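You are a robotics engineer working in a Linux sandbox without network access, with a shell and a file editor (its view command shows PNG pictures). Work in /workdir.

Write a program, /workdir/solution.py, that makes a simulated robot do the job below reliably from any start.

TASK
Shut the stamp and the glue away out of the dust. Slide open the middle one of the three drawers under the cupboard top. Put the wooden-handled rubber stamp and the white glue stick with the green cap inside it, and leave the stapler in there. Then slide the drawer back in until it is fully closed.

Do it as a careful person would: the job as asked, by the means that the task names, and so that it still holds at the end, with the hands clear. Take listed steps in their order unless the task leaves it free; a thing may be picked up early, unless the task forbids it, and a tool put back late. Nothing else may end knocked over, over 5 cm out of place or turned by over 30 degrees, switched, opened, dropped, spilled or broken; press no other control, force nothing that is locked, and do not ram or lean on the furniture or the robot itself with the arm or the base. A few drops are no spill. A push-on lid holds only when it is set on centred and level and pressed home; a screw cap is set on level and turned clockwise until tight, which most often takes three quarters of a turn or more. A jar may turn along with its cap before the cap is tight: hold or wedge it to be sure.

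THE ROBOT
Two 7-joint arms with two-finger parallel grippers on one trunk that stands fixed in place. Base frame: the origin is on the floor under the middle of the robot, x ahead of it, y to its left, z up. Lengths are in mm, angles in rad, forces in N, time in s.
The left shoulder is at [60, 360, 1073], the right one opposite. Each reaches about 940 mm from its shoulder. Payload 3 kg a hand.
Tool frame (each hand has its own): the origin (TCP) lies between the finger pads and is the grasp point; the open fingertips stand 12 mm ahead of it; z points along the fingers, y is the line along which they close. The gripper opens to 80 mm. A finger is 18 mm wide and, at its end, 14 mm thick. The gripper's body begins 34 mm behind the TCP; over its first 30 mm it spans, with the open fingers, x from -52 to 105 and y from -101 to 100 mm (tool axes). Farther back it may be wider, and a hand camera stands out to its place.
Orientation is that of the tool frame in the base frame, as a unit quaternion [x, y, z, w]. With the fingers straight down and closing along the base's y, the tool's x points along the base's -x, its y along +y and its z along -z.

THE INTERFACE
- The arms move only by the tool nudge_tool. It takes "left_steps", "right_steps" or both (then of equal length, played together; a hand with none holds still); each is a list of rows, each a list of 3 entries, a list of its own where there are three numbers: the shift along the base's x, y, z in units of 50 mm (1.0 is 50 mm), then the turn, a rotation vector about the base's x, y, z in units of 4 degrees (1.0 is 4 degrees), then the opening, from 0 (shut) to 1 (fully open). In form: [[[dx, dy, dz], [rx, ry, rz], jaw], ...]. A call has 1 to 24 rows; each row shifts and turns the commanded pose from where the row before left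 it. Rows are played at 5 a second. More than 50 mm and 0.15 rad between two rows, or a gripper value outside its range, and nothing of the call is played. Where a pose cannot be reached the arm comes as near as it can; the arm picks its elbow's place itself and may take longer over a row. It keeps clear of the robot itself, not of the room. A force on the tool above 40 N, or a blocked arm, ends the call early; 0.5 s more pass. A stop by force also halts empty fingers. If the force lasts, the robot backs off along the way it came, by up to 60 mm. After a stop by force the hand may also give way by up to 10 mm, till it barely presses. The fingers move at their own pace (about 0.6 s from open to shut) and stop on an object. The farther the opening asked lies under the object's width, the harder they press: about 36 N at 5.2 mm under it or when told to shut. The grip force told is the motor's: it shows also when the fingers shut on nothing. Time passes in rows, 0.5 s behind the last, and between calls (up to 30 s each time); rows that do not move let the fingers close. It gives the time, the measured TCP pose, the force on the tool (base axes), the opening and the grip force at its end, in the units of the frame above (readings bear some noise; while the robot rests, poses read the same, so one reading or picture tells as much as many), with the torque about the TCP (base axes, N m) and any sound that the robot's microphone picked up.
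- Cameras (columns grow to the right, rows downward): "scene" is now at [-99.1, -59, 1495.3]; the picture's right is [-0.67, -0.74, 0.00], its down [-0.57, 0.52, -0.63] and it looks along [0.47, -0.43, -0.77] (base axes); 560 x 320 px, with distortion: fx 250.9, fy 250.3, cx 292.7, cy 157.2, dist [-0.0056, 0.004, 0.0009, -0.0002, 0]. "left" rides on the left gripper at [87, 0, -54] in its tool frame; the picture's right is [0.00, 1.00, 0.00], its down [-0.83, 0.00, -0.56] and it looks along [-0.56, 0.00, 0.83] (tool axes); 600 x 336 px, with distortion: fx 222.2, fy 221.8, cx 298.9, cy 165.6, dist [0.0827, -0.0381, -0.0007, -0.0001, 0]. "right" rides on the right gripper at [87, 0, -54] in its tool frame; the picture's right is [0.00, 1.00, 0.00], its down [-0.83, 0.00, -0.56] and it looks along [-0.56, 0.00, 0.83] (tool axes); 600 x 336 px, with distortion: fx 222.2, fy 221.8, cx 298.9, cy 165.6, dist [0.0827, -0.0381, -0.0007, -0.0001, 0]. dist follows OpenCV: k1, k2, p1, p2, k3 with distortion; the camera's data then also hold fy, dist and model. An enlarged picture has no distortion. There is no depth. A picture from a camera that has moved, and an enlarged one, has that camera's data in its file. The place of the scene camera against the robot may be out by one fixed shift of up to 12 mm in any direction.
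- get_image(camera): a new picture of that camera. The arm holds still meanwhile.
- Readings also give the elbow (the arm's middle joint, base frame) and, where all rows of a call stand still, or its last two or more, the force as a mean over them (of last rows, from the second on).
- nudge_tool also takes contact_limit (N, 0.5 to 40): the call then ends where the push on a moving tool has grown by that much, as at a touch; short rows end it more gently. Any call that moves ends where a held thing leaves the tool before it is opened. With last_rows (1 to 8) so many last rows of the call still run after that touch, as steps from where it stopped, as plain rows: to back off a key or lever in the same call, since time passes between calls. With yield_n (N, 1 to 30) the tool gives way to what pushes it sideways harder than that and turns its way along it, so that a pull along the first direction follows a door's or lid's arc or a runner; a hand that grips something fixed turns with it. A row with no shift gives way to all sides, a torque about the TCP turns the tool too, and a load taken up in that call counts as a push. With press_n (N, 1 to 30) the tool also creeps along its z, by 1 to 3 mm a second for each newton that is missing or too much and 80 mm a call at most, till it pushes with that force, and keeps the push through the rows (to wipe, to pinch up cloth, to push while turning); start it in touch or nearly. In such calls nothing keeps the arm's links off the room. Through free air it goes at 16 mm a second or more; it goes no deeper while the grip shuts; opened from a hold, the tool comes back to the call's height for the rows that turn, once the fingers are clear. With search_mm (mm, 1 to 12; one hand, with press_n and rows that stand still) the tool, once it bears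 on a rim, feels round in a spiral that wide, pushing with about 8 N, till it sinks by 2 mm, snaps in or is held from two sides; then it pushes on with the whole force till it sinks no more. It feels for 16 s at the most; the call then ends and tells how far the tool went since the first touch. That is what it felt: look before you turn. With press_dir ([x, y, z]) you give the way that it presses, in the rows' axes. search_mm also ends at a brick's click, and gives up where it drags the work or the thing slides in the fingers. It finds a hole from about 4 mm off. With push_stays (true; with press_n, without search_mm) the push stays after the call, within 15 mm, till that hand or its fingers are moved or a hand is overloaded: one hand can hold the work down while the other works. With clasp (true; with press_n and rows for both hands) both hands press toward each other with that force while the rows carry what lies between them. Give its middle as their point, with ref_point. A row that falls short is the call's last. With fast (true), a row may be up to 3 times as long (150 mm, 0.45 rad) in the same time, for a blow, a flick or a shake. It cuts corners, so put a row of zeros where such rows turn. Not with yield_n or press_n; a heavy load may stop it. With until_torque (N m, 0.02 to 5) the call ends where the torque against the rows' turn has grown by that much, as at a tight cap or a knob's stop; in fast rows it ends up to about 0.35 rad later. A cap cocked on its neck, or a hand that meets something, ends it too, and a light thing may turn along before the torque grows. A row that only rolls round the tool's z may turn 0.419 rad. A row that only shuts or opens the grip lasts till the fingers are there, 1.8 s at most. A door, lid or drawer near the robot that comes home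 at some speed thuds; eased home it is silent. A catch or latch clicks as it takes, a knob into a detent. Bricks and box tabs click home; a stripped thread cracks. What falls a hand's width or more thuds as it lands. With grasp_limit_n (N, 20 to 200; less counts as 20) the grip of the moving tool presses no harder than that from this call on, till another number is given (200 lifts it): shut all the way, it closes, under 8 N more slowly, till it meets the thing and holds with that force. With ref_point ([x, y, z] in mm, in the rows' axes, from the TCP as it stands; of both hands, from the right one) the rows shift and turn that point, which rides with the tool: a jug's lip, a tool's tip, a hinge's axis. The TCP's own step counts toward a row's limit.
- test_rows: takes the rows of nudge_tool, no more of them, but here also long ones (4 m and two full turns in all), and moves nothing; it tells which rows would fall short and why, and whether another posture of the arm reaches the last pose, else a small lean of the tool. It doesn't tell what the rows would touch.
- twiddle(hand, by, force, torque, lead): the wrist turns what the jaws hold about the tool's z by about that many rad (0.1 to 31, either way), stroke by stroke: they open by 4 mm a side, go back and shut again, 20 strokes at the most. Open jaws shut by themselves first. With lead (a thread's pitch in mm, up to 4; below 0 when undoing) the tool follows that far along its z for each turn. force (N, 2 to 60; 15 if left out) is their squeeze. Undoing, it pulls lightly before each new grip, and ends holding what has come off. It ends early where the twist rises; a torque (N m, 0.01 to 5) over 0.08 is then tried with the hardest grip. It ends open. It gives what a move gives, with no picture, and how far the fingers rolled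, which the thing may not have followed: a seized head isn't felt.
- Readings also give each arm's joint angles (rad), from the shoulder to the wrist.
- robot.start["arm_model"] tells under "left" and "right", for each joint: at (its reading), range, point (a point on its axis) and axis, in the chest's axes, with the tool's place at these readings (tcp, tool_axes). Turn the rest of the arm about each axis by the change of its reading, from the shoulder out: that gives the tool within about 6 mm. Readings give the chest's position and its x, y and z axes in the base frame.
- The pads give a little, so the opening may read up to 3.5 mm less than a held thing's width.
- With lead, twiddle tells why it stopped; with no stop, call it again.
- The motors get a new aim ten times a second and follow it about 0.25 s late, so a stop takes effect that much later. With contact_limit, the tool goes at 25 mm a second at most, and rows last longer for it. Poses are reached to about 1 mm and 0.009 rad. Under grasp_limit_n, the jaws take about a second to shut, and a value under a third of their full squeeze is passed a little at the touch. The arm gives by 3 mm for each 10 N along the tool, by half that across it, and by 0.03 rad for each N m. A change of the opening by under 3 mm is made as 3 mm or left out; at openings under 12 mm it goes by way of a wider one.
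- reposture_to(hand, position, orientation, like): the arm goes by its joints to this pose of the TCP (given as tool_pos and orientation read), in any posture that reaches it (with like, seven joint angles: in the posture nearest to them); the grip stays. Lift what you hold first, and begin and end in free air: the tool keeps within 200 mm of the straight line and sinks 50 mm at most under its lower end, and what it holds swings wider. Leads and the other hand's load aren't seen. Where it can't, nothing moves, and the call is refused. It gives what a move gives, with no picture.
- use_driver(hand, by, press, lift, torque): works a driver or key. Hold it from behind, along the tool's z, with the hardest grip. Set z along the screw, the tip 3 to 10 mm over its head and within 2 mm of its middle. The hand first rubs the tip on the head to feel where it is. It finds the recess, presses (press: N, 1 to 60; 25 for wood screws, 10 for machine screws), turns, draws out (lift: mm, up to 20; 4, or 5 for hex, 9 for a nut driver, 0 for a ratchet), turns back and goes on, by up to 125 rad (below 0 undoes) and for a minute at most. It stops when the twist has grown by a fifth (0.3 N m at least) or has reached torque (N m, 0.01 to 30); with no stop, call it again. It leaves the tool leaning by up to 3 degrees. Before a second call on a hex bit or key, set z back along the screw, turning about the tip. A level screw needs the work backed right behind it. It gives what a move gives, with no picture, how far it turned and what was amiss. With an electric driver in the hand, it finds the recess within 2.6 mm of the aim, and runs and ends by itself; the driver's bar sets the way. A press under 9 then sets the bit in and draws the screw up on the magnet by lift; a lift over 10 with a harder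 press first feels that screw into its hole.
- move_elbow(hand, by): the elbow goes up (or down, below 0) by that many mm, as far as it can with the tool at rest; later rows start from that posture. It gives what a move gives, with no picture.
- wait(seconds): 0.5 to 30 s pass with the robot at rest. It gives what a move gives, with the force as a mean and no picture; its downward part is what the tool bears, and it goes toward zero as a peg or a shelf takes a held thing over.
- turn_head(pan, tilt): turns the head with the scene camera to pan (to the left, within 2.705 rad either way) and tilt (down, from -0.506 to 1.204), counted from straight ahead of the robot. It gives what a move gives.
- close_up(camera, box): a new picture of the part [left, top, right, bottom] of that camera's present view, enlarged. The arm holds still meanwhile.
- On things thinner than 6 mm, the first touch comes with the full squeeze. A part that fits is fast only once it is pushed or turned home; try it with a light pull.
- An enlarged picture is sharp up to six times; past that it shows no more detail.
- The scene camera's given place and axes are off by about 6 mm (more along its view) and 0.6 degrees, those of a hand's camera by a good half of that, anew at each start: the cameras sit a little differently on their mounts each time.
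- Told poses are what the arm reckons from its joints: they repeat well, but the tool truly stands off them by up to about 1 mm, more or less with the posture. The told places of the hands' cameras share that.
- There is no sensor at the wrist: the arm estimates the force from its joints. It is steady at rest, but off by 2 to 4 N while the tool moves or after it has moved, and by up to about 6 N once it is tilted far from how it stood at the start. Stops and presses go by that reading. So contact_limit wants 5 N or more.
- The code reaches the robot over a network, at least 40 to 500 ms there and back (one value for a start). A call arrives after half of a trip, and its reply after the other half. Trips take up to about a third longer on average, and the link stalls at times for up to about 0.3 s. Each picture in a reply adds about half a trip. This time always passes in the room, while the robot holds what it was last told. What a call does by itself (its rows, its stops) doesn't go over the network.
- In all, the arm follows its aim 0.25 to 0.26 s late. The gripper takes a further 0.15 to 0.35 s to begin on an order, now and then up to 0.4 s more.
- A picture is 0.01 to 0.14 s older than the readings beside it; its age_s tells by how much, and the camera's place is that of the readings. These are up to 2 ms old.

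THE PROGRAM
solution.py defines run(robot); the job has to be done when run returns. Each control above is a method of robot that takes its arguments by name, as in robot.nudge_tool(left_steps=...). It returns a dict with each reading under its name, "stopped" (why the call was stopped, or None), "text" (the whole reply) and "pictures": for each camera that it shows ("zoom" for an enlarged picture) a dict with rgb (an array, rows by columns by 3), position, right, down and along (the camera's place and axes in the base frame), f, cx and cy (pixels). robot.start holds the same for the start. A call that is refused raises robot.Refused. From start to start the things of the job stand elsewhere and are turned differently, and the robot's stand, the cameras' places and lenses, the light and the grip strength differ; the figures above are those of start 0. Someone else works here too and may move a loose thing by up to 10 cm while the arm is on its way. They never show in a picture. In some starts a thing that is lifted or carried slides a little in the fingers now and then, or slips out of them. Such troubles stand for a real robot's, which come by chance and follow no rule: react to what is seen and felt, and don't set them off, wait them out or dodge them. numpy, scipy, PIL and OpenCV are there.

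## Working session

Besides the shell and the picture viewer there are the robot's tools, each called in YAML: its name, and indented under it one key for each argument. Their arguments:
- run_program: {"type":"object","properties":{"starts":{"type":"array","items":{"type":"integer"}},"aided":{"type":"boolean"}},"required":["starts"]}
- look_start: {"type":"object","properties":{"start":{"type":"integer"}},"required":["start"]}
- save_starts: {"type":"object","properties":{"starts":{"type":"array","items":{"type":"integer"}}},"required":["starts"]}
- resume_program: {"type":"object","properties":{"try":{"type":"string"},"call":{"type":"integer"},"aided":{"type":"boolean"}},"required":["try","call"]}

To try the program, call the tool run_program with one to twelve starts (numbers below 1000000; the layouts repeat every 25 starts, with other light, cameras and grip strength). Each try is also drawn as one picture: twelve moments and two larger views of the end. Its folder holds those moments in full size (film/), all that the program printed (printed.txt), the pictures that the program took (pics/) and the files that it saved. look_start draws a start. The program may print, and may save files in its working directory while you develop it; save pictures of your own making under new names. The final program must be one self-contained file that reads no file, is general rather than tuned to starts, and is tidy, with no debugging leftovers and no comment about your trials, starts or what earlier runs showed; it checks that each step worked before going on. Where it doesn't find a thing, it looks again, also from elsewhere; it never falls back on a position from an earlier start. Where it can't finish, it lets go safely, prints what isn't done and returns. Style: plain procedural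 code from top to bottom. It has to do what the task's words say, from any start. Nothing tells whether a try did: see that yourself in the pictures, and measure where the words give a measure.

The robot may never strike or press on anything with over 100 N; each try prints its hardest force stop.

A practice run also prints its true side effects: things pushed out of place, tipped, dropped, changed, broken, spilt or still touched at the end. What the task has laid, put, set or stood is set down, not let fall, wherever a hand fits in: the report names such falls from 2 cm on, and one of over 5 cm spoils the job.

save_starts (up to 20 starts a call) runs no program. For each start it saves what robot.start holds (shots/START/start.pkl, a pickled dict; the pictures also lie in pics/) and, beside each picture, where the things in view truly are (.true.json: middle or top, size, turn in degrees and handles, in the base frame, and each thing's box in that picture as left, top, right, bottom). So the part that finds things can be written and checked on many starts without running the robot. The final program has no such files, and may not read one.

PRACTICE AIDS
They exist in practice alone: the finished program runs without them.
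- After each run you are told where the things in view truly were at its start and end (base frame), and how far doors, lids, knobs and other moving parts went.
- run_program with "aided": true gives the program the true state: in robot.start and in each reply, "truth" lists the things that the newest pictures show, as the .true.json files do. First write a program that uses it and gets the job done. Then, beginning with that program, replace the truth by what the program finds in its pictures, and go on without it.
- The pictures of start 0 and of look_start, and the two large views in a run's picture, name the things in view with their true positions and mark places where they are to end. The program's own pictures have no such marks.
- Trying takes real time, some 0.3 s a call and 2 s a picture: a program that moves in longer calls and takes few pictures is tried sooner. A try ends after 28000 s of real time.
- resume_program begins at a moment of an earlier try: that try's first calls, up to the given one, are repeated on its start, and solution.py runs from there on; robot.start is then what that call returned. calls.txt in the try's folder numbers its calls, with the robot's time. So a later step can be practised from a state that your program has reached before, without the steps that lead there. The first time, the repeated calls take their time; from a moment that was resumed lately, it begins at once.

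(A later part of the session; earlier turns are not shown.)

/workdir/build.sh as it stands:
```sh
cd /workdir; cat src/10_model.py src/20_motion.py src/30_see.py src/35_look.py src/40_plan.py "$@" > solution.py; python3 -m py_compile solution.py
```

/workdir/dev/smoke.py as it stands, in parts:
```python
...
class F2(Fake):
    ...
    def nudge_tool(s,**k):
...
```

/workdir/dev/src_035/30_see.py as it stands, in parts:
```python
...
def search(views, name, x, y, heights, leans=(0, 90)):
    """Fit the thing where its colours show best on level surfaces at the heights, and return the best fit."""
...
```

run_program:
  starts: [150,151,152,153,154,155,156,157,158,159,160,174]

```text
start 150: the program ran to its end; ended at 313 s after 128 calls; force stops 0; side effects: none; picture: runs/035_start150/film.png
truly, at the start (base frame, mm): middle cupboard drawer middle [711.0, -295.0, 685.0], slid to 0.0 (shut 0.0, open 290.0); rubber stamp middle [881.0, -250.0, 839.0], turned 127.0 degrees; glue stick middle [771.0, -355.0, 848.0], turned -155.0 degrees; parcel scale tare button middle [604.0, -174.0, 819.0], slid to -0.0 (shut 0.0, open 2.0); parcel scale middle [690.0, -119.0, 809.0], turned -90.0 degrees; tape dispenser middle [640.0, -320.0, 836.0], turned -90.0 degrees; left cupboard drawer middle [709.0, -61.0, 685.0], slid to 0.0 (shut 0.0, open 290.0); desk lamp middle [781.0, -550.0, 1028.0], turned -90.0 degrees; ink pad middle [900.0, -20.0, 807.0], turned -90.0 degrees
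truly, at the end (base frame, mm): middle cupboard drawer middle [711.0, -295.0, 685.0], slid to 0.0 (shut 0.0, open 290.0); rubber stamp middle [700.0, -235.0, 688.0], turned -143.0 degrees; glue stick middle [702.0, -354.0, 697.0], turned -155.0 degrees; parcel scale tare button middle [604.0, -174.0, 819.0], slid to -0.0 (shut 0.0, open 2.0); tape dispenser middle [640.0, -320.0, 836.0], turned -90.0 degrees; parcel scale middle [690.0, -119.0, 809.0], turned -90.0 degrees
truly, parts that move: middle cupboard drawer slides from 0 (shut) to 290 (open) mm: 0 at the start, 0 to 276.7 on the way, 0 at the end; parcel scale tare button slides from 0 (shut) to 2 (open) mm: -0 at the start, -0 to -0 on the way, -0 at the end; left cupboard drawer slides from 0 (shut) to 290 (open) mm: 0 at the start, 0 to 0 on the way, 0 at the end; right cupboard drawer slides from 0 (shut) to 290 (open) mm: 0 at the start, 0 to 0 on the way, 0 at the end; left cupboard door turns from 0 (shut) to 90 (open) degrees: 0 at the start, 0 to 0 on the way, 0 at the end; right cupboard door turns from 0 (shut) to 90 (open) degrees: 0 at the start, 0 to 0 on the way, 0 at the end; stapler arm turns from 0 (shut) to 9 (open) degrees: -0 at the start, -0 to -0 on the way, -0 at the end; desk lamp switch slides from 0 (shut) to 2 (open) mm: -0 at the start, -0 to -0 on the way, -0 at the end

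start 151: the program ran to its end; ended at 279 s after 126 calls; force stops 0; side effects: none; picture: runs/035_start151/film.png
truly, at the start (base frame, mm): middle cupboard drawer middle [711.0, -295.0, 685.0], slid to 0.0 (shut 0.0, open 290.0); rubber stamp middle [727.0, -386.0, 839.0], turned 16.0 degrees; glue stick middle [848.0, -301.0, 848.0], turned 29.0 degrees; parcel scale tare button middle [604.0, -80.0, 819.0], slid to -0.0 (shut 0.0, open 2.0); parcel scale middle [690.0, -25.0, 809.0], turned -90.0 degrees; tape dispenser middle [640.0, -320.0, 836.0], turned -90.0 degrees; left cupboard drawer middle [709.0, -62.0, 685.0], slid to 0.0 (shut 0.0, open 290.0); owl pouch middle [727.0, 236.0, 759.0], its own corners [[614.0, 318.0, 762.0], [609.0, 172.0, 766.0], [649.0, 147.0, 761.0], [914.0, 231.0, 762.0]], 98% lying open
truly, at the end (base frame, mm): middle cupboard drawer middle [711.0, -295.0, 685.0], slid to -0.0 (shut 0.0, open 290.0); rubber stamp middle [704.0, -353.0, 688.0], turned -14.0 degrees; glue stick middle [704.0, -236.0, 697.0], turned -2.0 degrees; parcel scale tare button middle [604.0, -80.0, 819.0], slid to -0.0 (shut 0.0, open 2.0); tape dispenser middle [640.0, -320.0, 836.0], turned -90.0 degrees; parcel scale middle [690.0, -25.0, 809.0], turned -90.0 degrees
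truly, parts that move: middle cupboard drawer slides from 0 (shut) to 290 (open) mm: 0 at the start, 0 to 278.7 on the way, -0 at the end; parcel scale tare button slides from 0 (shut) to 2 (open) mm: -0 at the start, -0 to -0 on the way, -0 at the end; left cupboard drawer slides from 0 (shut) to 290 (open) mm: 0 at the start, 0 to 0 on the way, 0 at the end; right cupboard drawer slides from 0 (shut) to 290 (open) mm: 0 at the start, 0 to 0 on the way, 0 at the end; left cupboard door turns from 0 (shut) to 90 (open) degrees: 0 at the start, 0 to 0 on the way, 0 at the end; right cupboard door turns from 0 (shut) to 90 (open) degrees: 0 at the start, 0 to 0 on the way, 0 at the end; stapler arm turns from 0 (shut) to 9 (open) degrees: -0 at the start, -0 to -0 on the way, -0 at the end; desk lamp switch slides from 0 (shut) to 2 (open) mm: -0 at the start, -0 to -0 on the way, -0 at the end

start 152: the program ran to its end; ended at 367 s after 153 calls; force stops 0; side effects: none; picture: runs/035_start152/film.png
truly, at the start (base frame, mm): middle cupboard drawer middle [761.0, -245.0, 685.0], slid to 0.0 (shut 0.0, open 290.0); rubber stamp middle [930.0, -108.0, 839.0], turned -148.0 degrees; glue stick middle [881.0, -237.0, 848.0], turned -34.0 degrees; parcel scale tare button middle [621.0, -75.0, 819.0], slid to -0.0 (shut 0.0, open 2.0); parcel scale middle [707.0, -20.0, 809.0], turned -90.0 degrees; tape dispenser middle [690.0, -270.0, 836.0], turned -90.0 degrees; desk lamp middle [831.0, -500.0, 1028.0], turned -90.0 degrees; left cupboard drawer middle [759.0, -11.0, 685.0], slid to 0.0 (shut 0.0, open 290.0)
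truly, at the end (base frame, mm): middle cupboard drawer middle [761.0, -245.0, 685.0], slid to -0.0 (shut 0.0, open 290.0); rubber stamp middle [758.0, -301.0, 688.0], turned 168.0 degrees; parcel scale tare button middle [621.0, -75.0, 819.0], slid to -0.0 (shut 0.0, open 2.0); tape dispenser middle [690.0, -270.0, 836.0], turned -90.0 degrees; parcel scale middle [707.0, -20.0, 809.0], turned -90.0 degrees
truly, parts that move: middle cupboard drawer slides from 0 (shut) to 290 (open) mm: 0 at the start, 0 to 278 on the way, -0 at the end; parcel scale tare button slides from 0 (shut) to 2 (open) mm: -0 at the start, -0 to -0 on the way, -0 at the end; left cupboard drawer slides from 0 (shut) to 290 (open) mm: 0 at the start, 0 to 0 on the way, 0 at the end; right cupboard drawer slides from 0 (shut) to 290 (open) mm: 0 at the start, 0 to 0 on the way, 0 at the end; left cupboard door turns from 0 (shut) to 90 (open) degrees: 0 at the start, 0 to 0 on the way, 0 at the end; right cupboard door turns from 0 (shut) to 90 (open) degrees: 0 at the start, 0 to 0 on the way, 0 at the end; stapler arm turns from 0 (shut) to 9 (open) degrees: -0 at the start, -0 to -0 on the way, -0 at the end; desk lamp switch slides from 0 (shut) to 2 (open) mm: -0 at the start, -0 to -0 on the way, -0 at the end

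start 153: the program ran to its end; ended at 316 s after 129 calls; force stops 1, the hardest at 40 N; side effects: none; picture: runs/035_start153/film.png
truly, at the start (base frame, mm): middle cupboard drawer middle [811.0, -295.0, 685.0], slid to 0.0 (shut 0.0, open 290.0); rubber stamp middle [911.0, -343.0, 839.0], turned -132.0 degrees; glue stick middle [836.0, -320.0, 848.0], turned -141.0 degrees; parcel scale tare button middle [704.0, -192.0, 819.0], slid to -0.0 (shut 0.0, open 2.0); tape dispenser middle [740.0, -320.0, 836.0], turned -90.0 degrees; parcel scale middle [790.0, -137.0, 809.0], turned -90.0 degrees
truly, at the end (base frame, mm): middle cupboard drawer middle [811.0, -295.0, 685.0], slid to 0.0 (shut 0.0, open 290.0); rubber stamp middle [808.0, -233.0, 688.0], turned 3.0 degrees; glue stick middle [805.0, -357.0, 697.0], turned 159.0 degrees; parcel scale tare button middle [704.0, -192.0, 819.0], slid to -0.0 (shut 0.0, open 2.0); tape dispenser middle [740.0, -320.0, 836.0], turned -90.0 degrees; parcel scale middle [790.0, -137.0, 809.0], turned -90.0 degrees
truly, parts that move: middle cupboard drawer slides from 0 (shut) to 290 (open) mm: 0 at the start, 0 to 278.6 on the way, 0 at the end; parcel scale tare button slides from 0 (shut) to 2 (open) mm: -0 at the start, -0 to -0 on the way, -0 at the end; right cupboard drawer slides from 0 (shut) to 290 (open) mm: 0 at the start, 0 to 0 on the way, 0 at the end; left cupboard drawer slides from 0 (shut) to 290 (open) mm: 0 at the start, 0 to 0 on the way, 0 at the end; left cupboard door turns from 0 (shut) to 90 (open) degrees: 0 at the start, 0 to 0 on the way, 0 at the end; right cupboard door turns from 0 (shut) to 90 (open) degrees: 0 at the start, 0 to 0 on the way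, 0 at the end; stapler arm turns from 0 (shut) to 9 (open) degrees: -0 at the start, -0 to -0 on the way, -0 at the end; desk lamp switch slides from 0 (shut) to 2 (open) mm: -0 at the start, -0 to -0 on the way, -0 at the end

start 154: the program ran to its end; ended at 351 s after 150 calls; force stops 0; side effects: none; picture: runs/035_start154/film.png
truly, at the start (base frame, mm): middle cupboard drawer middle [711.0, -195.0, 685.0], slid to 0.0 (shut 0.0, open 290.0); rubber stamp middle [703.0, -46.0, 839.0], turned -134.0 degrees; glue stick middle [775.0, -23.0, 848.0], turned 41.0 degrees; parcel scale tare button middle [604.0, 54.0, 819.0], slid to -0.0 (shut 0.0, open 2.0); tape dispenser middle [640.0, -220.0, 836.0], turned -90.0 degrees; parcel scale middle [690.0, 109.0, 809.0], turned -90.0 degrees; owl pouch middle [727.0, 336.0, 759.0], its own corners [[614.0, 418.0, 762.0], [609.0, 272.0, 766.0], [649.0, 247.0, 761.0], [914.0, 331.0, 762.0]], 98% lying open; left cupboard drawer middle [709.0, 38.0, 685.0], slid to 0.0 (shut 0.0, open 290.0); desk lamp middle [781.0, -450.0, 1028.0], turned -90.0 degrees; ink pad middle [900.0, 80.0, 807.0], turned -90.0 degrees
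truly, at the end (base frame, mm): middle cupboard drawer middle [711.0, -195.0, 685.0], slid to -0.0 (shut 0.0, open 290.0); rubber stamp middle [702.0, -254.0, 688.0], turned 167.0 degrees; glue stick middle [704.0, -135.0, 697.0], turned 50.0 degrees; tape dispenser middle [640.0, -220.0, 836.0], turned -90.0 degrees; parcel scale tare button middle [604.0, 54.0, 819.0], slid to -0.0 (shut 0.0, open 2.0)
truly, parts that move: middle cupboard drawer slides from 0 (shut) to 290 (open) mm: 0 at the start, 0 to 276.4 on the way, -0 at the end; parcel scale tare button slides from 0 (shut) to 2 (open) mm: -0 at the start, -0 to -0 on the way, -0 at the end; left cupboard drawer slides from 0 (shut) to 290 (open) mm: 0 at the start, 0 to 0 on the way, 0 at the end; right cupboard drawer slides from 0 (shut) to 290 (open) mm: 0 at the start, 0 to 0 on the way, 0 at the end; left cupboard door turns from 0 (shut) to 90 (open) degrees: 0 at the start, 0 to 0 on the way, 0 at the end; right cupboard door turns from 0 (shut) to 90 (open) degrees: 0 at the start, 0 to 0 on the way, 0 at the end; stapler arm turns from 0 (shut) to 9 (open) degrees: -0 at the start, -0 to -0 on the way, -0 at the end; desk lamp switch slides from 0 (shut) to 2 (open) mm: -0 at the start, -0 to -0 on the way, -0 at the end

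start 155: the program ran to its end; ended at 286 s after 126 calls; force stops 0; side effects: none; picture: runs/035_start155/film.png
truly, at the start (base frame, mm): middle cupboard drawer middle [711.0, -195.0, 685.0], slid to 0.0 (shut 0.0, open 290.0); rubber stamp middle [749.0, -270.0, 839.0], turned -131.0 degrees; glue stick middle [854.0, -295.0, 848.0], turned -102.0 degrees; parcel scale tare button middle [645.0, -25.0, 819.0], slid to -0.0 (shut 0.0, open 2.0); parcel scale middle [731.0, 30.0, 809.0], turned -90.0 degrees; tape dispenser middle [640.0, -220.0, 836.0], turned -90.0 degrees; left cupboard drawer middle [709.0, 39.0, 685.0], slid to 0.0 (shut 0.0, open 290.0); ink pad middle [900.0, 80.0, 807.0], turned -90.0 degrees; desk lamp middle [781.0, -450.0, 1028.0], turned -90.0 degrees
truly, at the end (base frame, mm): middle cupboard drawer middle [711.0, -195.0, 685.0], slid to 0.0 (shut 0.0, open 290.0); rubber stamp middle [704.0, -250.0, 688.0], turned -161.0 degrees; glue stick middle [703.0, -141.0, 697.0], turned 33.0 degrees; tape dispenser middle [640.0, -220.0, 836.0], turned -90.0 degrees; parcel scale tare button middle [645.0, -25.0, 819.0], slid to -0.0 (shut 0.0, open 2.0)
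truly, parts that move: middle cupboard drawer slides from 0 (shut) to 290 (open) mm: 0 at the start, 0 to 276.1 on the way, 0 at the end; parcel scale tare button slides from 0 (shut) to 2 (open) mm: -0 at the start, -0 to -0 on the way, -0 at the end; left cupboard drawer slides from 0 (shut) to 290 (open) mm: 0 at the start, 0 to 0 on the way, 0 at the end; right cupboard drawer slides from 0 (shut) to 290 (open) mm: 0 at the start, 0 to 0 on the way, 0 at the end; left cupboard door turns from 0 (shut) to 90 (open) degrees: 0 at the start, 0 to 0 on the way, 0 at the end; right cupboard door turns from 0 (shut) to 90 (open) degrees: 0 at the start, 0 to 0 on the way, 0 at the end; stapler arm turns from 0 (shut) to 9 (open) degrees: -0 at the start, -0 to -0 on the way, -0 at the end; desk lamp switch slides from 0 (shut) to 2 (open) mm: -0 at the start, -0 to -0 on the way, -0 at the end

start 156: the program ran to its end; ended at 308 s after 126 calls; force stops 0; side effects: none; picture: runs/035_start156/film.png
truly, at the start (base frame, mm): middle cupboard drawer middle [711.0, -145.0, 685.0], slid to 0.0 (shut 0.0, open 290.0); rubber stamp middle [731.0, -192.0, 839.0], turned -98.0 degrees; glue stick middle [630.0, 36.0, 848.0], turned -140.0 degrees; parcel scale tare button middle [604.0, 97.0, 819.0], slid to -0.0 (shut 0.0, open 2.0); tape dispenser middle [640.0, -170.0, 836.0], turned -90.0 degrees; desk lamp middle [781.0, -400.0, 1028.0], turned -90.0 degrees; parcel scale middle [690.0, 152.0, 809.0], turned -90.0 degrees
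truly, at the end (base frame, mm): middle cupboard drawer middle [711.0, -145.0, 685.0], slid to -0.0 (shut 0.0, open 290.0); rubber stamp middle [705.0, -86.0, 688.0], turned 172.0 degrees; glue stick middle [705.0, -202.0, 697.0], turned -125.0 degrees; tape dispenser middle [640.0, -170.0, 836.0], turned -90.0 degrees; parcel scale tare button middle [604.0, 97.0, 819.0], slid to -0.0 (shut 0.0, open 2.0)
truly, parts that move: middle cupboard drawer slides from 0 (shut) to 290 (open) mm: 0 at the start, 0 to 279 on the way, -0 at the end; parcel scale tare button slides from 0 (shut) to 2 (open) mm: -0 at the start, -0 to -0 on the way, -0 at the end; left cupboard drawer slides from 0 (shut) to 290 (open) mm: 0 at the start, 0 to 0 on the way, 0 at the end; right cupboard drawer slides from 0 (shut) to 290 (open) mm: 0 at the start, 0 to 0 on the way, 0 at the end; left cupboard door turns from 0 (shut) to 90 (open) degrees: 0 at the start, 0 to 0 on the way, 0 at the end; right cupboard door turns from 0 (shut) to 90 (open) degrees: 0 at the start, 0 to 0 on the way, 0 at the end; stapler arm turns from 0 (shut) to 9 (open) degrees: -0 at the start, -0 to -0 on the way, -0 at the end; desk lamp switch slides from 0 (shut) to 2 (open) mm: -0 at the start, -0 to -0 on the way, -0 at the end

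start 157: the program ran to its end; ended at 289 s after 129 calls; force stops 0; side effects: none; picture: runs/035_start157/film.png
truly, at the start (base frame, mm): middle cupboard drawer middle [761.0, -145.0, 685.0], slid to 0.0 (shut 0.0, open 290.0); rubber stamp middle [823.0, -128.0, 839.0], turned -168.0 degrees; glue stick middle [894.0, -108.0, 848.0], turned -149.0 degrees; tape dispenser middle [690.0, -170.0, 836.0], turned -90.0 degrees; desk lamp middle [831.0, -400.0, 1028.0], turned -90.0 degrees; parcel scale tare button middle [620.0, 25.0, 819.0], slid to -0.0 (shut 0.0, open 2.0); right cupboard drawer middle [759.0, -379.0, 685.0], slid to 0.0 (shut 0.0, open 290.0); desk lamp switch middle [903.0, -447.0, 822.0], slid to -0.0 (shut 0.0, open 2.0); parcel scale middle [706.0, 80.0, 809.0], turned -90.0 degrees
truly, at the end (base frame, mm): middle cupboard drawer middle [761.0, -145.0, 685.0], slid to -0.0 (shut 0.0, open 290.0); rubber stamp middle [757.0, -91.0, 688.0], turned -32.0 degrees; glue stick middle [770.0, -204.0, 697.0], turned 151.0 degrees; tape dispenser middle [690.0, -170.0, 836.0], turned -90.0 degrees; parcel scale tare button middle [620.0, 25.0, 819.0], slid to -0.0 (shut 0.0, open 2.0)
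truly, parts that move: middle cupboard drawer slides from 0 (shut) to 290 (open) mm: 0 at the start, 0 to 279.5 on the way, -0 at the end; parcel scale tare button slides from 0 (shut) to 2 (open) mm: -0 at the start, -0 to -0 on the way, -0 at the end; right cupboard drawer slides from 0 (shut) to 290 (open) mm: 0 at the start, 0 to 0 on the way, 0 at the end; desk lamp switch slides from 0 (shut) to 2 (open) mm: -0 at the start, -0 to -0 on the way, -0 at the end; left cupboard drawer slides from 0 (shut) to 290 (open) mm: 0 at the start, 0 to 0 on the way, 0 at the end; left cupboard door turns from 0 (shut) to 90 (open) degrees: 0 at the start, 0 to 0 on the way, 0 at the end; right cupboard door turns from 0 (shut) to 90 (open) degrees: 0 at the start, 0 to 0 on the way, 0 at the end; stapler arm turns from 0 (shut) to 9 (open) degrees: -0 at the start, -0 to -0 on the way, -0 at the end

start 158: the program ran to its end; ended at 293 s after 127 calls; force stops 0; side effects: none; picture: runs/035_start158/film.png
truly, at the start (base frame, mm): middle cupboard drawer middle [711.0, -145.0, 685.0], slid to 0.0 (shut 0.0, open 290.0); rubber stamp middle [737.0, -93.0, 839.0], turned -39.0 degrees; glue stick middle [838.0, -144.0, 848.0], turned -140.0 degrees; parcel scale tare button middle [643.0, 25.0, 819.0], slid to -0.0 (shut 0.0, open 2.0); tape dispenser middle [640.0, -170.0, 836.0], turned -90.0 degrees; desk lamp middle [781.0, -400.0, 1028.0], turned -90.0 degrees; parcel scale middle [729.0, 80.0, 809.0], turned -90.0 degrees; desk lamp switch middle [853.0, -447.0, 822.0], slid to -0.0 (shut 0.0, open 2.0); right cupboard drawer middle [708.0, -379.0, 685.0], slid to 0.0 (shut 0.0, open 290.0); left cupboard drawer middle [709.0,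 88.0, 685.0], slid to 0.0 (shut 0.0, open 290.0); owl pouch middle [727.0, 386.0, 759.0], its own corners [[614.0, 468.0, 762.0], [609.0, 322.0, 766.0], [649.0, 297.0, 761.0], [914.0, 381.0, 762.0]], 98% lying open; ink pad middle [900.0, 130.0, 807.0], turned -90.0 degrees
truly, at the end (base frame, mm): middle cupboard drawer middle [711.0, -145.0, 685.0], slid to -0.0 (shut 0.0, open 290.0); rubber stamp middle [707.0, -206.0, 688.0], turned -158.0 degrees; tape dispenser middle [640.0, -170.0, 836.0], turned -90.0 degrees; parcel scale tare button middle [643.0, 25.0, 819.0], slid to -0.0 (shut 0.0, open 2.0)
truly, parts that move: middle cupboard drawer slides from 0 (shut) to 290 (open) mm: 0 at the start, 0 to 279.2 on the way, -0 at the end; parcel scale tare button slides from 0 (shut) to 2 (open) mm: -0 at the start, -0 to -0 on the way, -0 at the end; desk lamp switch slides from 0 (shut) to 2 (open) mm: -0 at the start, -0 to -0 on the way, -0 at the end; right cupboard drawer slides from 0 (shut) to 290 (open) mm: 0 at the start, 0 to 0 on the way, 0 at the end; left cupboard drawer slides from 0 (shut) to 290 (open) mm: 0 at the start, 0 to 0 on the way, 0 at the end; left cupboard door turns from 0 (shut) to 90 (open) degrees: 0 at the start, 0 to 0 on the way, 0 at the end; right cupboard door turns from 0 (shut) to 90 (open) degrees: 0 at the start, 0 to 0 on the way, 0 at the end; stapler arm turns from 0 (shut) to 9 (open) degrees: -0 at the start, -0 to -0 on the way, -0 at the end

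start 159: the program ran to its end; ended at 315 s after 147 calls; force stops 0; side effects: none; picture: runs/035_start159/film.png
truly, at the start (base frame, mm): middle cupboard drawer middle [711.0, -195.0, 685.0], slid to 0.0 (shut 0.0, open 290.0); rubber stamp middle [585.0, -27.0, 839.0], turned -125.0 degrees; glue stick middle [825.0, -84.0, 848.0], turned -40.0 degrees; parcel scale tare button middle [604.0, 52.0, 819.0], slid to -0.0 (shut 0.0, open 2.0); parcel scale middle [690.0, 107.0, 809.0], turned -90.0 degrees; tape dispenser middle [640.0, -220.0, 836.0], turned -90.0 degrees; desk lamp middle [781.0, -450.0, 1028.0], turned -90.0 degrees; left cupboard drawer middle [709.0, 38.0, 685.0], slid to 0.0 (shut 0.0, open 290.0); right cupboard drawer middle [708.0, -429.0, 685.0], slid to 0.0 (shut 0.0, open 290.0); desk lamp switch middle [853.0, -497.0, 822.0], slid to -0.0 (shut 0.0, open 2.0)
truly, at the end (base frame, mm): middle cupboard drawer middle [711.0, -195.0, 685.0], slid to -0.0 (shut 0.0, open 290.0); rubber stamp middle [706.0, -139.0, 688.0], turned -154.0 degrees; glue stick middle [705.0, -251.0, 697.0], turned -19.0 degrees; tape dispenser middle [640.0, -220.0, 836.0], turned -90.0 degrees; parcel scale tare button middle [604.0, 52.0, 819.0], slid to -0.0 (shut 0.0, open 2.0)
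truly, parts that move: middle cupboard drawer slides from 0 (shut) to 290 (open) mm: 0 at the start, 0 to 279.3 on the way, -0 at the end; parcel scale tare button slides from 0 (shut) to 2 (open) mm: -0 at the start, -0 to -0 on the way, -0 at the end; left cupboard drawer slides from 0 (shut) to 290 (open) mm: 0 at the start, 0 to 0 on the way, 0 at the end; right cupboard drawer slides from 0 (shut) to 290 (open) mm: 0 at the start, 0 to 0 on the way, 0 at the end; desk lamp switch slides from 0 (shut) to 2 (open) mm: -0 at the start, -0 to -0 on the way, -0 at the end; left cupboard door turns from 0 (shut) to 90 (open) degrees: 0 at the start, 0 to 0 on the way, 0 at the end; right cupboard door turns from 0 (shut) to 90 (open) degrees: 0 at the start, 0 to 0 on the way, 0 at the end; stapler arm turns from 0 (shut) to 9 (open) degrees: -0 at the start, -0 to -0 on the way, -0 at the end

start 160: the program ran to its end; ended at 290 s after 128 calls; force stops 0; side effects: none; picture: runs/035_start160/film.png
truly, at the start (base frame, mm): middle cupboard drawer middle [761.0, -245.0, 685.0], slid to 0.0 (shut 0.0, open 290.0); rubber stamp middle [861.0, -271.0, 839.0], turned -28.0 degrees; glue stick middle [925.0, -215.0, 848.0], turned -81.0 degrees; parcel scale tare button middle [654.0, -114.0, 819.0], slid to -0.0 (shut 0.0, open 2.0); parcel scale middle [740.0, -59.0, 809.0], turned -90.0 degrees; tape dispenser middle [690.0, -270.0, 836.0], turned -90.0 degrees
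truly, at the end (base frame, mm): middle cupboard drawer middle [761.0, -245.0, 685.0], slid to -0.0 (shut 0.0, open 290.0); rubber stamp middle [767.0, -304.0, 688.0], turned -13.0 degrees; glue stick middle [767.0, -186.0, 697.0], turned 9.0 degrees; parcel scale tare button middle [654.0, -114.0, 819.0], slid to -0.0 (shut 0.0, open 2.0); tape dispenser middle [690.0, -270.0, 836.0], turned -90.0 degrees; parcel scale middle [740.0, -59.0, 809.0], turned -90.0 degrees
truly, parts that move: middle cupboard drawer slides from 0 (shut) to 290 (open) mm: 0 at the start, 0 to 277.5 on the way, -0 at the end; parcel scale tare button slides from 0 (shut) to 2 (open) mm: -0 at the start, -0 to -0 on the way, -0 at the end; right cupboard drawer slides from 0 (shut) to 290 (open) mm: 0 at the start, 0 to 0 on the way, 0 at the end; left cupboard drawer slides from 0 (shut) to 290 (open) mm: 0 at the start, 0 to 0 on the way, 0 at the end; left cupboard door turns from 0 (shut) to 90 (open) degrees: 0 at the start, 0 to 0 on the way, 0 at the end; right cupboard door turns from 0 (shut) to 90 (open) degrees: 0 at the start, 0 to 0 on the way, 0 at the end; stapler arm turns from 0 (shut) to 9 (open) degrees: -0 at the start, -0 to -0 on the way, -0 at the end; desk lamp switch slides from 0 (shut) to 2 (open) mm: -0 at the start, -0 to -0 on the way, -0 at the end

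start 174: the program ran to its end; ended at 308 s after 128 calls; force stops 0; side effects: none; picture: runs/035_start174/film.png
truly, at the start (base frame, mm): middle cupboard drawer middle [661.0, -195.0, 685.0], slid to 0.0 (shut 0.0, open 290.0); rubber stamp middle [799.0, -157.0, 839.0], turned -101.0 degrees; glue stick middle [717.0, -255.0, 848.0], turned 71.0 degrees; parcel scale middle [600.0, 30.0, 809.0], turned -90.0 degrees; parcel scale tare button middle [514.0, -25.0, 819.0], slid to -0.0 (shut 0.0, open 2.0); tape dispenser middle [590.0, -220.0, 836.0], turned -90.0 degrees; ink pad middle [850.0, 80.0, 807.0], turned -90.0 degrees; left cupboard drawer middle [659.0, 39.0, 685.0], slid to 0.0 (shut 0.0, open 290.0); desk lamp plug middle [942.0, -200.0, 980.0], turned -90.0 degrees; desk lamp cord middle [895.0, -243.0, 837.0]; owl pouch middle [677.0, 336.0, 759.0], its own corners [[564.0, 418.0, 762.0], [559.0, 272.0, 766.0], [599.0, 247.0, 761.0], [864.0, 331.0, 762.0]], 98% lying open
truly, at the end (base frame, mm): middle cupboard drawer middle [661.0, -195.0, 685.0], slid to -0.0 (shut 0.0, open 290.0); rubber stamp middle [653.0, -139.0, 688.0], turned -26.0 degrees; glue stick middle [653.0, -255.0, 697.0], turned 71.0 degrees; tape dispenser middle [590.0, -220.0, 836.0], turned -90.0 degrees; parcel scale tare button middle [514.0, -25.0, 819.0], slid to -0.0 (shut 0.0, open 2.0); parcel scale middle [600.0, 30.0, 809.0], turned -90.0 degrees; desk lamp middle [731.0, -450.0, 1028.0], turned -90.0 degrees
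truly, parts that move: middle cupboard drawer slides from 0 (shut) to 290 (open) mm: 0 at the start, 0 to 276.2 on the way, -0 at the end; parcel scale tare button slides from 0 (shut) to 2 (open) mm: -0 at the start, -0 to -0 on the way, -0 at the end; left cupboard drawer slides from 0 (shut) to 290 (open) mm: 0 at the start, 0 to 0 on the way, 0 at the end; right cupboard drawer slides from 0 (shut) to 290 (open) mm: 0 at the start, 0 to 0 on the way, 0 at the end; left cupboard door turns from 0 (shut) to 90 (open) degrees: 0 at the start, 0 to 0 on the way, 0 at the end; right cupboard door turns from 0 (shut) to 90 (open) degrees: 0 at the start, 0 to 0 on the way, 0 at the end; stapler arm turns from 0 (shut) to 9 (open) degrees: -0 at the start, -0 to -0 on the way, -0 at the end; desk lamp switch slides from 0 (shut) to 2 (open) mm: -0 at the start, -0 to -0 on the way, -0 at the end
```

```bash
cd /workdir && cat dev/mp.py; head -c 1500 runs/035_start153/calls.txt; echo; grep -n -i -E "stop" runs/035_start153/calls.txt | cut -c1-300; for s in 152 158; do ls runs/035_start$s/pics/*.png | tail -6; done; wc -c runs/035_start*/printed.txt
```

```text
import sys,cv2,numpy as np,pickle
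out=sys.argv[1]; cols=int(sys.argv[2]); sc=float(sys.argv[3]); ims=[]
for f in sys.argv[4:]:
    im = pickle.load(open(f,'rb'))['pic']['rgb'][:,:,::-1] if f.endswith('.pkl') else cv2.imread(f)
    im=cv2.resize(im,None,fx=sc,fy=sc,interpolation=cv2.INTER_CUBIC)
    cv2.putText(im,f.split('/')[-1],(5,15),0,0.5,(0,255,255),1); ims.append(im)
H=max(i.shape[0] for i in ims)+4; W=max(i.shape[1] for i in ims)+4
ims=[cv2.copyMakeBorder(i,0,H-i.shape[0],0,W-i.shape[1],0) for i in ims]
while len(ims)%cols: ims.append(np.zeros_like(ims[0]))
cv2.imwrite(out,np.vstack([np.hstack(ims[i:i+cols]) for i in range(0,len(ims),cols)]))
1 3.2 s nudge_tool
2 5.6 s nudge_tool
3 7.0 s reposture_to
4 8.0 s nudge_tool
5 8.2 s get_image
6 11.4 s nudge_tool
7 11.7 s get_image
8 12.3 s get_image
9 15.3 s nudge_tool
10 16.2 s reposture_to
11 17.2 s reposture_to
12 22.8 s nudge_tool
13 24.9 s nudge_tool
14 26.9 s nudge_tool
15 28.1 s nudge_tool
16 33.5 s nudge_tool
17 35.4 s nudge_tool
18 36.8 s nudge_tool
19 42.3 s nudge_tool
20 44.3 s nudge_tool
21 45.4 s reposture_to
22 48.1 s nudge_tool
23 50.9 s nudge_tool
24 51.9 s reposture_to
25 56.8 s nudge_tool
26 58.9 s nudge_tool
27 61.0 s nudge_tool
28 66.4 s nudge_tool
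29 68.3 s nudge_tool
30 73.3 s nudge_tool
31 75.6 s nudge_tool
32 78.3 s nudge_tool
33 79.2 s reposture_to
34 81.5 s nudge_tool
35 81.8 s get_image
36 83.7 s nudge_tool
37 84.0 s get_image
38 86.0 s nudge_tool
39 87.0 s reposture_to
40 89.8 s nudge_tool
41 90.0 s get_image
42 92.4 s nudge_tool
43 92.7 s get_image
44 96.7 s nudge_tool
45 96.9 s get_image
46 100.2 s nudge_tool
47 100.4 s get_image
48 105.5 s nudge_tool
49 107.0 s reposture_to
50 115.1 s nudge_tool
51 116.5 s nudge_tool
52 116.7 s get_image
53 120.0 s nudge_tool
54 120.3 s get_image
55 123.0 s nudge_tool
56 125.3 s nudge_tool
57 127.6 s nudge_tool
58 131.0 s nudge_tool
59 134.5 s nudge_tool
60 139.1 s nudge_tool
61 141.0 s nudge_tool
62 144.6 s nudge_tool
63 148.8 s nudge_tool
64 150.1 s reposture_to
65 153.1 s nudge_tool
66 153.3 s get_image
67 155.3 s nudge_tool
68 155.5 s get_image
69 158.6 s nudge_tool
70 159.6 s reposture_to
71 162.9 s n
runs/035_start152/pics/131_right.png
runs/035_start152/pics/137_right.png
runs/035_start152/pics/139_right.png
runs/035_start152/pics/153_right.png
runs/035_start152/pics/155_right.png
runs/035_start152/pics/186_right.png
runs/035_start158/pics/101_right.png
runs/035_start158/pics/106_right.png
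runs/035_start158/pics/108_right.png
runs/035_start158/pics/123_right.png
runs/035_start158/pics/125_right.png
runs/035_start158/pics/157_right.png
0 runs/035_start150/printed.txt
0 runs/035_start151/printed.txt
0 runs/035_start152/printed.txt
0 runs/035_start153/printed.txt
0 runs/035_start154/printed.txt
0 runs/035_start155/printed.txt
0 runs/035_start156/printed.txt
0 runs/035_start157/printed.txt
0 runs/035_start158/printed.txt
0 runs/035_start159/printed.txt
0 runs/035_start160/printed.txt
0 runs/035_start174/printed.txt
0 total
```

```bash
cd /workdir && python3 dev/mp.py dev/a.png 3 0.8 runs/035_start152/pics/{153,155,186}_right.png runs/035_start158/pics/{123,125,157}_right.png; cp solution.py dev/clean_035.py; sh build.sh dev/hooks.py
```

```text
(no output)
```

View /workdir/dev/a.png

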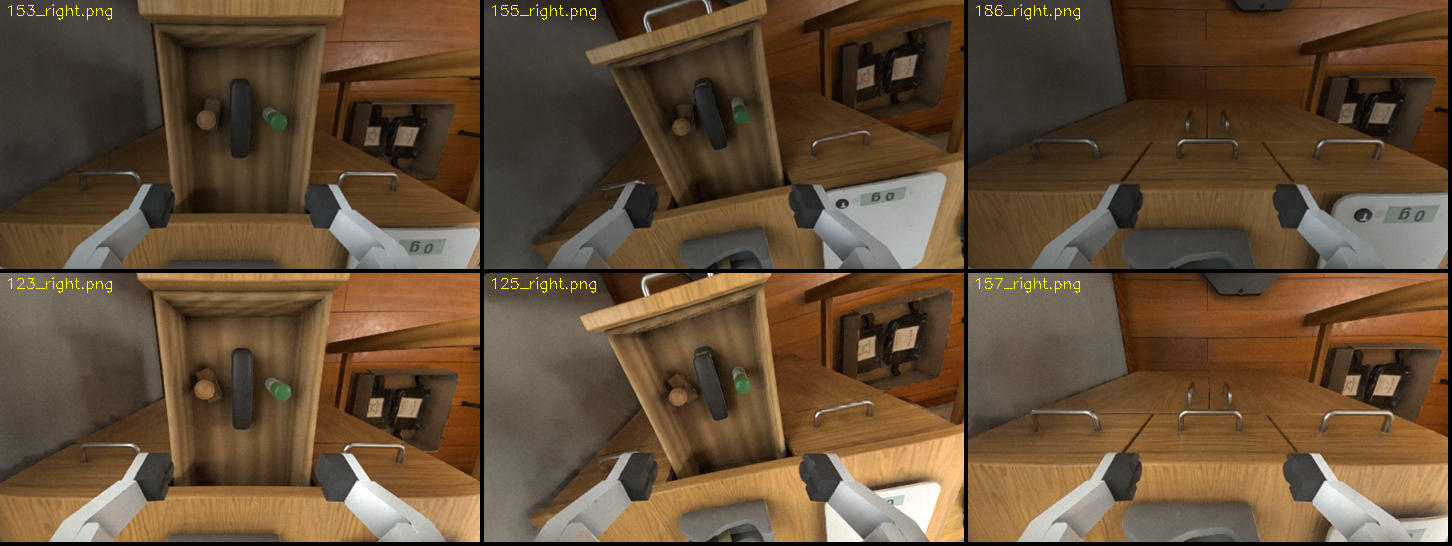

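run_program:
  starts: [153]
  aided: true

```text
start 153: the program ran to its end; ended at 312 s after 129 calls; force stops 0; side effects: none; picture: runs/036_start153/film.png
truly, at the start (base frame, mm): middle cupboard drawer middle [811.0, -295.0, 685.0], slid to 0.0 (shut 0.0, open 290.0); rubber stamp middle [911.0, -343.0, 839.0], turned -132.0 degrees; glue stick middle [836.0, -320.0, 848.0], turned -141.0 degrees; parcel scale tare button middle [704.0, -192.0, 819.0], slid to -0.0 (shut 0.0, open 2.0); tape dispenser middle [740.0, -320.0, 836.0], turned -90.0 degrees; parcel scale middle [790.0, -137.0, 809.0], turned -90.0 degrees
truly, at the end (base frame, mm): middle cupboard drawer middle [811.0, -295.0, 685.0], slid to -0.0 (shut 0.0, open 290.0); rubber stamp middle [805.0, -233.0, 688.0], turned 3.0 degrees; glue stick middle [804.0, -357.0, 697.0], turned 159.0 degrees; parcel scale tare button middle [704.0, -192.0, 819.0], slid to -0.0 (shut 0.0, open 2.0); tape dispenser middle [740.0, -320.0, 836.0], turned -90.0 degrees; parcel scale middle [790.0, -137.0, 809.0], turned -90.0 degrees
truly, parts that move: middle cupboard drawer slides from 0 (shut) to 290 (open) mm: 0 at the start, 0 to 278.7 on the way, -0 at the end; parcel scale tare button slides from 0 (shut) to 2 (open) mm: -0 at the start, -0 to -0 on the way, -0 at the end; right cupboard drawer slides from 0 (shut) to 290 (open) mm: 0 at the start, 0 to 0 on the way, 0 at the end; left cupboard drawer slides from 0 (shut) to 290 (open) mm: 0 at the start, 0 to 0 on the way, 0 at the end; left cupboard door turns from 0 (shut) to 90 (open) degrees: 0 at the start, 0 to 0 on the way, 0 at the end; right cupboard door turns from 0 (shut) to 90 (open) degrees: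 0 at the start, 0 to 0 on the way, 0 at the end; stapler arm turns from 0 (shut) to 9 (open) degrees: -0 at the start, -0 to -0 on the way, -0 at the end; desk lamp switch slides from 0 (shut) to 2 (open) mm: -0 at the start, -0 to -0 on the way, -0 at the end
G in-1; S in-1; shut True 0.0 t 307
```

```bash
cd /workdir && ls runs/035_start153 runs/035_start153/film; python3 - <<'E'
import numpy as np
A=[l.split() for l in open('runs/035_start153/calls.txt')];B=[l.split() for l in open('runs/036_start153/calls.txt')]
log={}
for l in open('runs/036_start153/log.txt'):
    if ' mv ' in l: log.setdefault(int(l.split()[0]),l[:135])
a=np.diff([0]+[float(x[1]) for x in A]);b=np.diff([0]+[float(x[1]) for x in B])
for i in range(len(a)):
    if abs(a[i]-b[i])>0.5 or A[i][3]!=B[i][3]: print(i+1,A[i][1],A[i][3],round(a[i],1),round(b[i],1),log.get(round(float(B[i][1]))))
E
```

```text
runs/035_start153:
calls.txt
film
film.png
pics
printed.txt
solution.py

runs/035_start153/film:
00_0s.png
01_17s.png
02_33s.png
03_66s.png
04_84s.png
05_106s.png
06_131s.png
07_159s.png
08_191s.png
09_242s.png
10_285s.png
11_316s.png
15 28.1 nudge_tool 1.2 2.0 29 mv ['set_fingers', 'slide_by_handle', 'open_drawer'] [628.8, -296.6, 705.2] F [1.3, -0.9, 2.8] open 9.9 q [0.532, 0.864, -0.208, 2.0
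65 153.1 nudge_tool 3.0 2.2 154 mv ['drive', 'go', 'travel'] [540.4, -295.3, 920.3] F [-0.7, 0.5, -0.2] open 80.0 q [0.127, 0.213, -0.007, 2.164, 0.049, 1.112, 0.0
69 158.6 nudge_tool 3.1 2.3 158 mv ['drive', 'go', 'travel'] [440.1, -219.5, 1060.4] F [-0.2, -1.3, -0.5] open 80.0 q [0.253, -0.428, 0.098, 2.538, 0.04, 1.026, 0.
71 162.9 nudge_tool 3.3 2.6 162 mv ['drive', 'go', 'travel'] [649.0, -355.7, 1040.1] F [0.4, 0.8, -0.2] open 80.0 q [0.094, 0.01, -0.087, 2.274, 0.007, 0.473, 0.00
73 166.3 nudge_tool 3.1 2.4 165 mv ['drive', 'go', 'travel'] [799.0, -254.7, 1010.2] F [2.1, -0.7, -0.4] open 80.0 q [0.188, 0.503, -0.047, 1.632, -0.047, 0.661, 0
77 174.8 nudge_tool 4.0 3.3 173 mv ['drive', 'go', 'travel'] [677.7, -103.7, 1008.8] F [0.4, -1.6, -0.2] open 80.0 q [0.634, 0.318, -0.204, 1.904, -0.414, 0.698, 1
81 188.6 nudge_tool 8.2 7.5 186 mv ['drive', 'go', 'pick_up'] [848.0, -318.8, 983.2] F [1.3, -0.7, -0.2] open 76.0 q [0.033, 0.752, 0.089, 1.244, -0.36, 0.956, -2.
82 190.9 nudge_tool 2.3 1.6 188 mv ['drive', 'go', 'pick_up'] [881.7, -327.1, 937.7] F [0.4, -0.2, 0.3] open 76.0 q [-0.009, 0.904, 0.124, 1.124, -0.382, 0.853, -2
91 215.5 nudge_tool 4.3 3.6 212 mv ['drive', 'set_down', 'g'] [528.4, -235.7, 749.0] F [-0.6, 1.3, -0.3] open 27.3 q [0.367, 0.529, -0.124, 2.297, 0.951, 0.515, 0.
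128 315.1 nudge_tool 3.5 2.8 310 mv ['drive', 'go', 'travel'] [440.2, -218.8, 1061.1] F [-0.5, -0.1, -0.7] open 79.8 q [0.15, -0.433, 0.197, 2.534, 0.091, 1.031, 0.
```

```bash
cd /workdir && cat > solution.py <<'E'
def run(robot):
    def show(r): print({k:r[k] for k in ('time','right_tool_pos','right_orientation','right_ft_force','right_opening','stopped')})
    show(robot.start)
    print([ (t['name'],t.get('handles')) for t in (robot.start.get('truth') or {'things':[]})['things'] if 'middle' in t['name']] if isinstance(robot.start.get('truth'),dict) else [(t['name'],t.get('handles')) for t in robot.start.get('truth') or [] if 'middle' in t['name']])
    r=robot.nudge_tool(right_steps=[[[0,0,0],[0,0,0],0]]*4);show(r);print(r['text'][:600])
    r=robot.wait(seconds=1);show(r)
    robot.get_image(camera='right')
    raise SystemExit('probe only')
E
grep -E "^(1[0-9]|2[0-9]|3[0-5]) " runs/036_start153/log.txt | sed -E "s/ q \[[^]]*\]//; s/\[\(\[.*//" | cut -c1-200
```

```text
11 mv ['drive', 'go', 'travel'] [590.8, -296.2, 900.4] F [-1.3, 0.4, -0.5] open 80.0 None 
11 measure True [ 628.5 -295.6] 0.15
11 handle [ 628.5 -295.6] cam [-0.6 -2.1  3.8] 0.14846743295026954 [[629.0, -295.0, 705.0]]
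15 mv ['drive', 'go', 'travel'] [439.4, -219.9, 1059.8] F [0.7, -0.2, -0.1] open 80.0 None 
16 mv ['settle_at_home', 'go_home', 'open_drawer'] [439.7, -220.1, 1059.8] F [0.4, 0.0, -0.2] open 80.0 None 
17 mv ['settle_at_home', 'go_home', 'slide_by_handle'] [439.7, -220.1, 1059.8] F [0.4, 0.1, -0.2] open 80.0 None 
22 mv ['drive', 'go', 'slide_by_handle'] [596.4, -159.6, 843.3] F [0.0, -0.9, -0.8] open 29.6 None 
25 mv ['drive', 'go', 'slide_by_handle'] [603.9, -281.0, 714.2] F [0.6, -1.7, 1.1] open 29.6 None 
27 mv ['drive', 'slide_by_handle', 'open_drawer'] [627.9, -296.7, 703.8] F [0.1, -1.6, 0.2] open 29.6 None 
29 mv ['set_fingers', 'slide_by_handle', 'open_drawer'] [628.8, -296.6, 705.2] F [1.3, -0.9, 2.8] open 9.9 None 
34 mv ['drive', 'slide', 'slide_by_handle'] [490.5, -296.8, 705.7] F [6.3, -1.7, 5.6] open 9.9 None 
```

resume_program:
  try: "035_start153"
  call: 14
  aided: true

```text
start 153: the program crashed; ended at 30 s after 3 calls; force stops 1, the hardest at 40 N; side effects: cupboard drawer2 is still touched; picture: runs/037_start153/film.png
truly, at the start (base frame, mm): middle cupboard drawer middle [811.0, -295.0, 685.0], slid to 0.0 (shut 0.0, open 290.0); rubber stamp middle [911.0, -343.0, 839.0], turned -132.0 degrees; glue stick middle [836.0, -320.0, 848.0], turned -141.0 degrees; parcel scale tare button middle [704.0, -192.0, 819.0], slid to -0.0 (shut 0.0, open 2.0); tape dispenser middle [740.0, -320.0, 836.0], turned -90.0 degrees; parcel scale middle [790.0, -137.0, 809.0], turned -90.0 degrees
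truly, at the end (base frame, mm): middle cupboard drawer middle [811.0, -295.0, 685.0], slid to -0.0 (shut 0.0, open 290.0); rubber stamp middle [911.0, -343.0, 839.0], turned -132.0 degrees; glue stick middle [836.0, -320.0, 848.0], turned -141.0 degrees; tape dispenser middle [740.0, -320.0, 836.0], turned -90.0 degrees; parcel scale tare button middle [704.0, -192.0, 819.0], slid to -0.0 (shut 0.0, open 2.0); parcel scale middle [790.0, -137.0, 809.0], turned -90.0 degrees; right cupboard drawer middle [809.0, -529.0, 685.0], slid to 0.0 (shut 0.0, open 290.0); left cupboard drawer middle [809.0, -61.0, 685.0], slid to 0.0 (shut 0.0, open 290.0); right cupboard door middle [670.0, -477.0, 346.0], turned to 0.0 degrees (shut 0.0, open 90.0); left cupboard door middle [670.0, -113.0, 346.0], turned to 0.0 degrees (shut 0.0, open 90.0); desk lamp cord middle [1045.0, -343.0, 837.0]; desk lamp middle [881.0, -550.0, 1028.0], turned -90.0 degrees
truly, parts that move: middle cupboard drawer slides from 0 (shut) to 290 (open) mm: 0 at the start, 0 to 0 on the way, -0 at the end; parcel scale tare button slides from 0 (shut) to 2 (open) mm: -0 at the start, -0 to -0 on the way, -0 at the end; right cupboard drawer slides from 0 (shut) to 290 (open) mm: 0 at the start, 0 to 0 on the way, 0 at the end; left cupboard drawer slides from 0 (shut) to 290 (open) mm: 0 at the start, 0 to 0 on the way, 0 at the end; left cupboard door turns from 0 (shut) to 90 (open) degrees: 0 at the start, 0 to 0 on the way, 0 at the end; right cupboard door turns from 0 (shut) to 90 (open) degrees: 0 at the start, 0 to 0 on the way, 0 at the end
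{'time': 26.9, 'right_tool_pos': [628.3, -297.1, 703.3], 'right_orientation': [-0.478, 0.674, -0.522, 0.211], 'right_ft_force': [0.7, -1.2, -0.4], 'right_opening': 29.6, 'stopped': None}
[('middle cupboard drawer', [[629.0, -295.0, 705.0]])]
{'time': 28.1, 'right_tool_pos': [629.3, -296.8, 705.1], 'right_orientation': [-0.478, 0.673, -0.523, 0.212], 'right_ft_force': [1.1, -2.3, -2.8], 'right_opening': 9.9, 'stopped': 'stopped in row 1 (right hand): the force on the tool passed its limit at 40 N (the readings are from after the stop); the commanded pose is now the measured one'}
time: 28.1
left_tool_pos: [340.4, 399.5, 1150.1]
left_orientation: [0.0, 1.0, 0.0, 0.0]
left_ft_force: [-0.6, 1.6, 0.6]
left_mean force: [-0.18, 0.8, -0.07]
left_moment: [-0.17, -0.13, 0.0]
left_opening: 80.0
left_grip_force: 0.1
left_joint angles: [0.187, -0.932, -0.236, 2.62, -0.19, 1.443, 0.07]
left_elbow: [-139.0, 416.9, 1326.1]
right_tool_pos: [629.3, -296.8, 705.1]
right_orientation: [-0.478, 0.673, -0.523, 0.212]
right_ft_force: [1.1, -2.3, -2.8]
right_mean force: [1.14, -1.37, -0.29]
right_moment: [-0.11, 0.19, 0.2]
right_opening: 9.9
right_grip_force: 28.1
right_joint angles: [0.534, 
{'time': 29.9, 'right_tool_pos': [629.3, -296.8, 705.1], 'right_orientation': [-0.478, 0.673, -0.523, 0.212], 'right_ft_force': [0.1, -2.2, -3.0], 'right_opening': 9.9, 'stopped': None}
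probe only
```

```bash
cd /workdir && cat > solution.py <<'E'
import re
def run(robot):
    Z=[0,0,0]
    def rows(js): return [[Z,Z,j/80] for j in js]
    r=robot.start
    out={}
    for dz in (-1.7,-3,-5,3,5):
        for name,js,k in (('plain',[0]*4,dict(grasp_limit_n=200)),('limit',[0]*4,dict(grasp_limit_n=40)),('steps',[24,20,16,12,0,0,0,0],dict(grasp_limit_n=200)),('s2',[21,18,15,12,12,0,0,0],dict(grasp_limit_n=200))):
            p=r['right_tool_pos']
            r=robot.nudge_tool(right_steps=[[[0,0,(705+dz-p[2])/50],Z,30/80]]+rows([30]*2))
            z=r['right_tool_pos'][2];t=r['time']
            r=robot.nudge_tool(right_steps=rows(js),**k)
            s=re.search(r'at (\d+) N',r['stopped'] or '')
            print(dz,name,round(z-705,1),'stop',s and s.group(1),'open',r['right_opening'],r['right_grip_force'],'Fz',r['right_ft_force'][2],'t',round(r['time']-t,1))
            r=robot.nudge_tool(right_steps=rows([30]*4))
    raise SystemExit('probe only')
E
```

```text
(no output)
```

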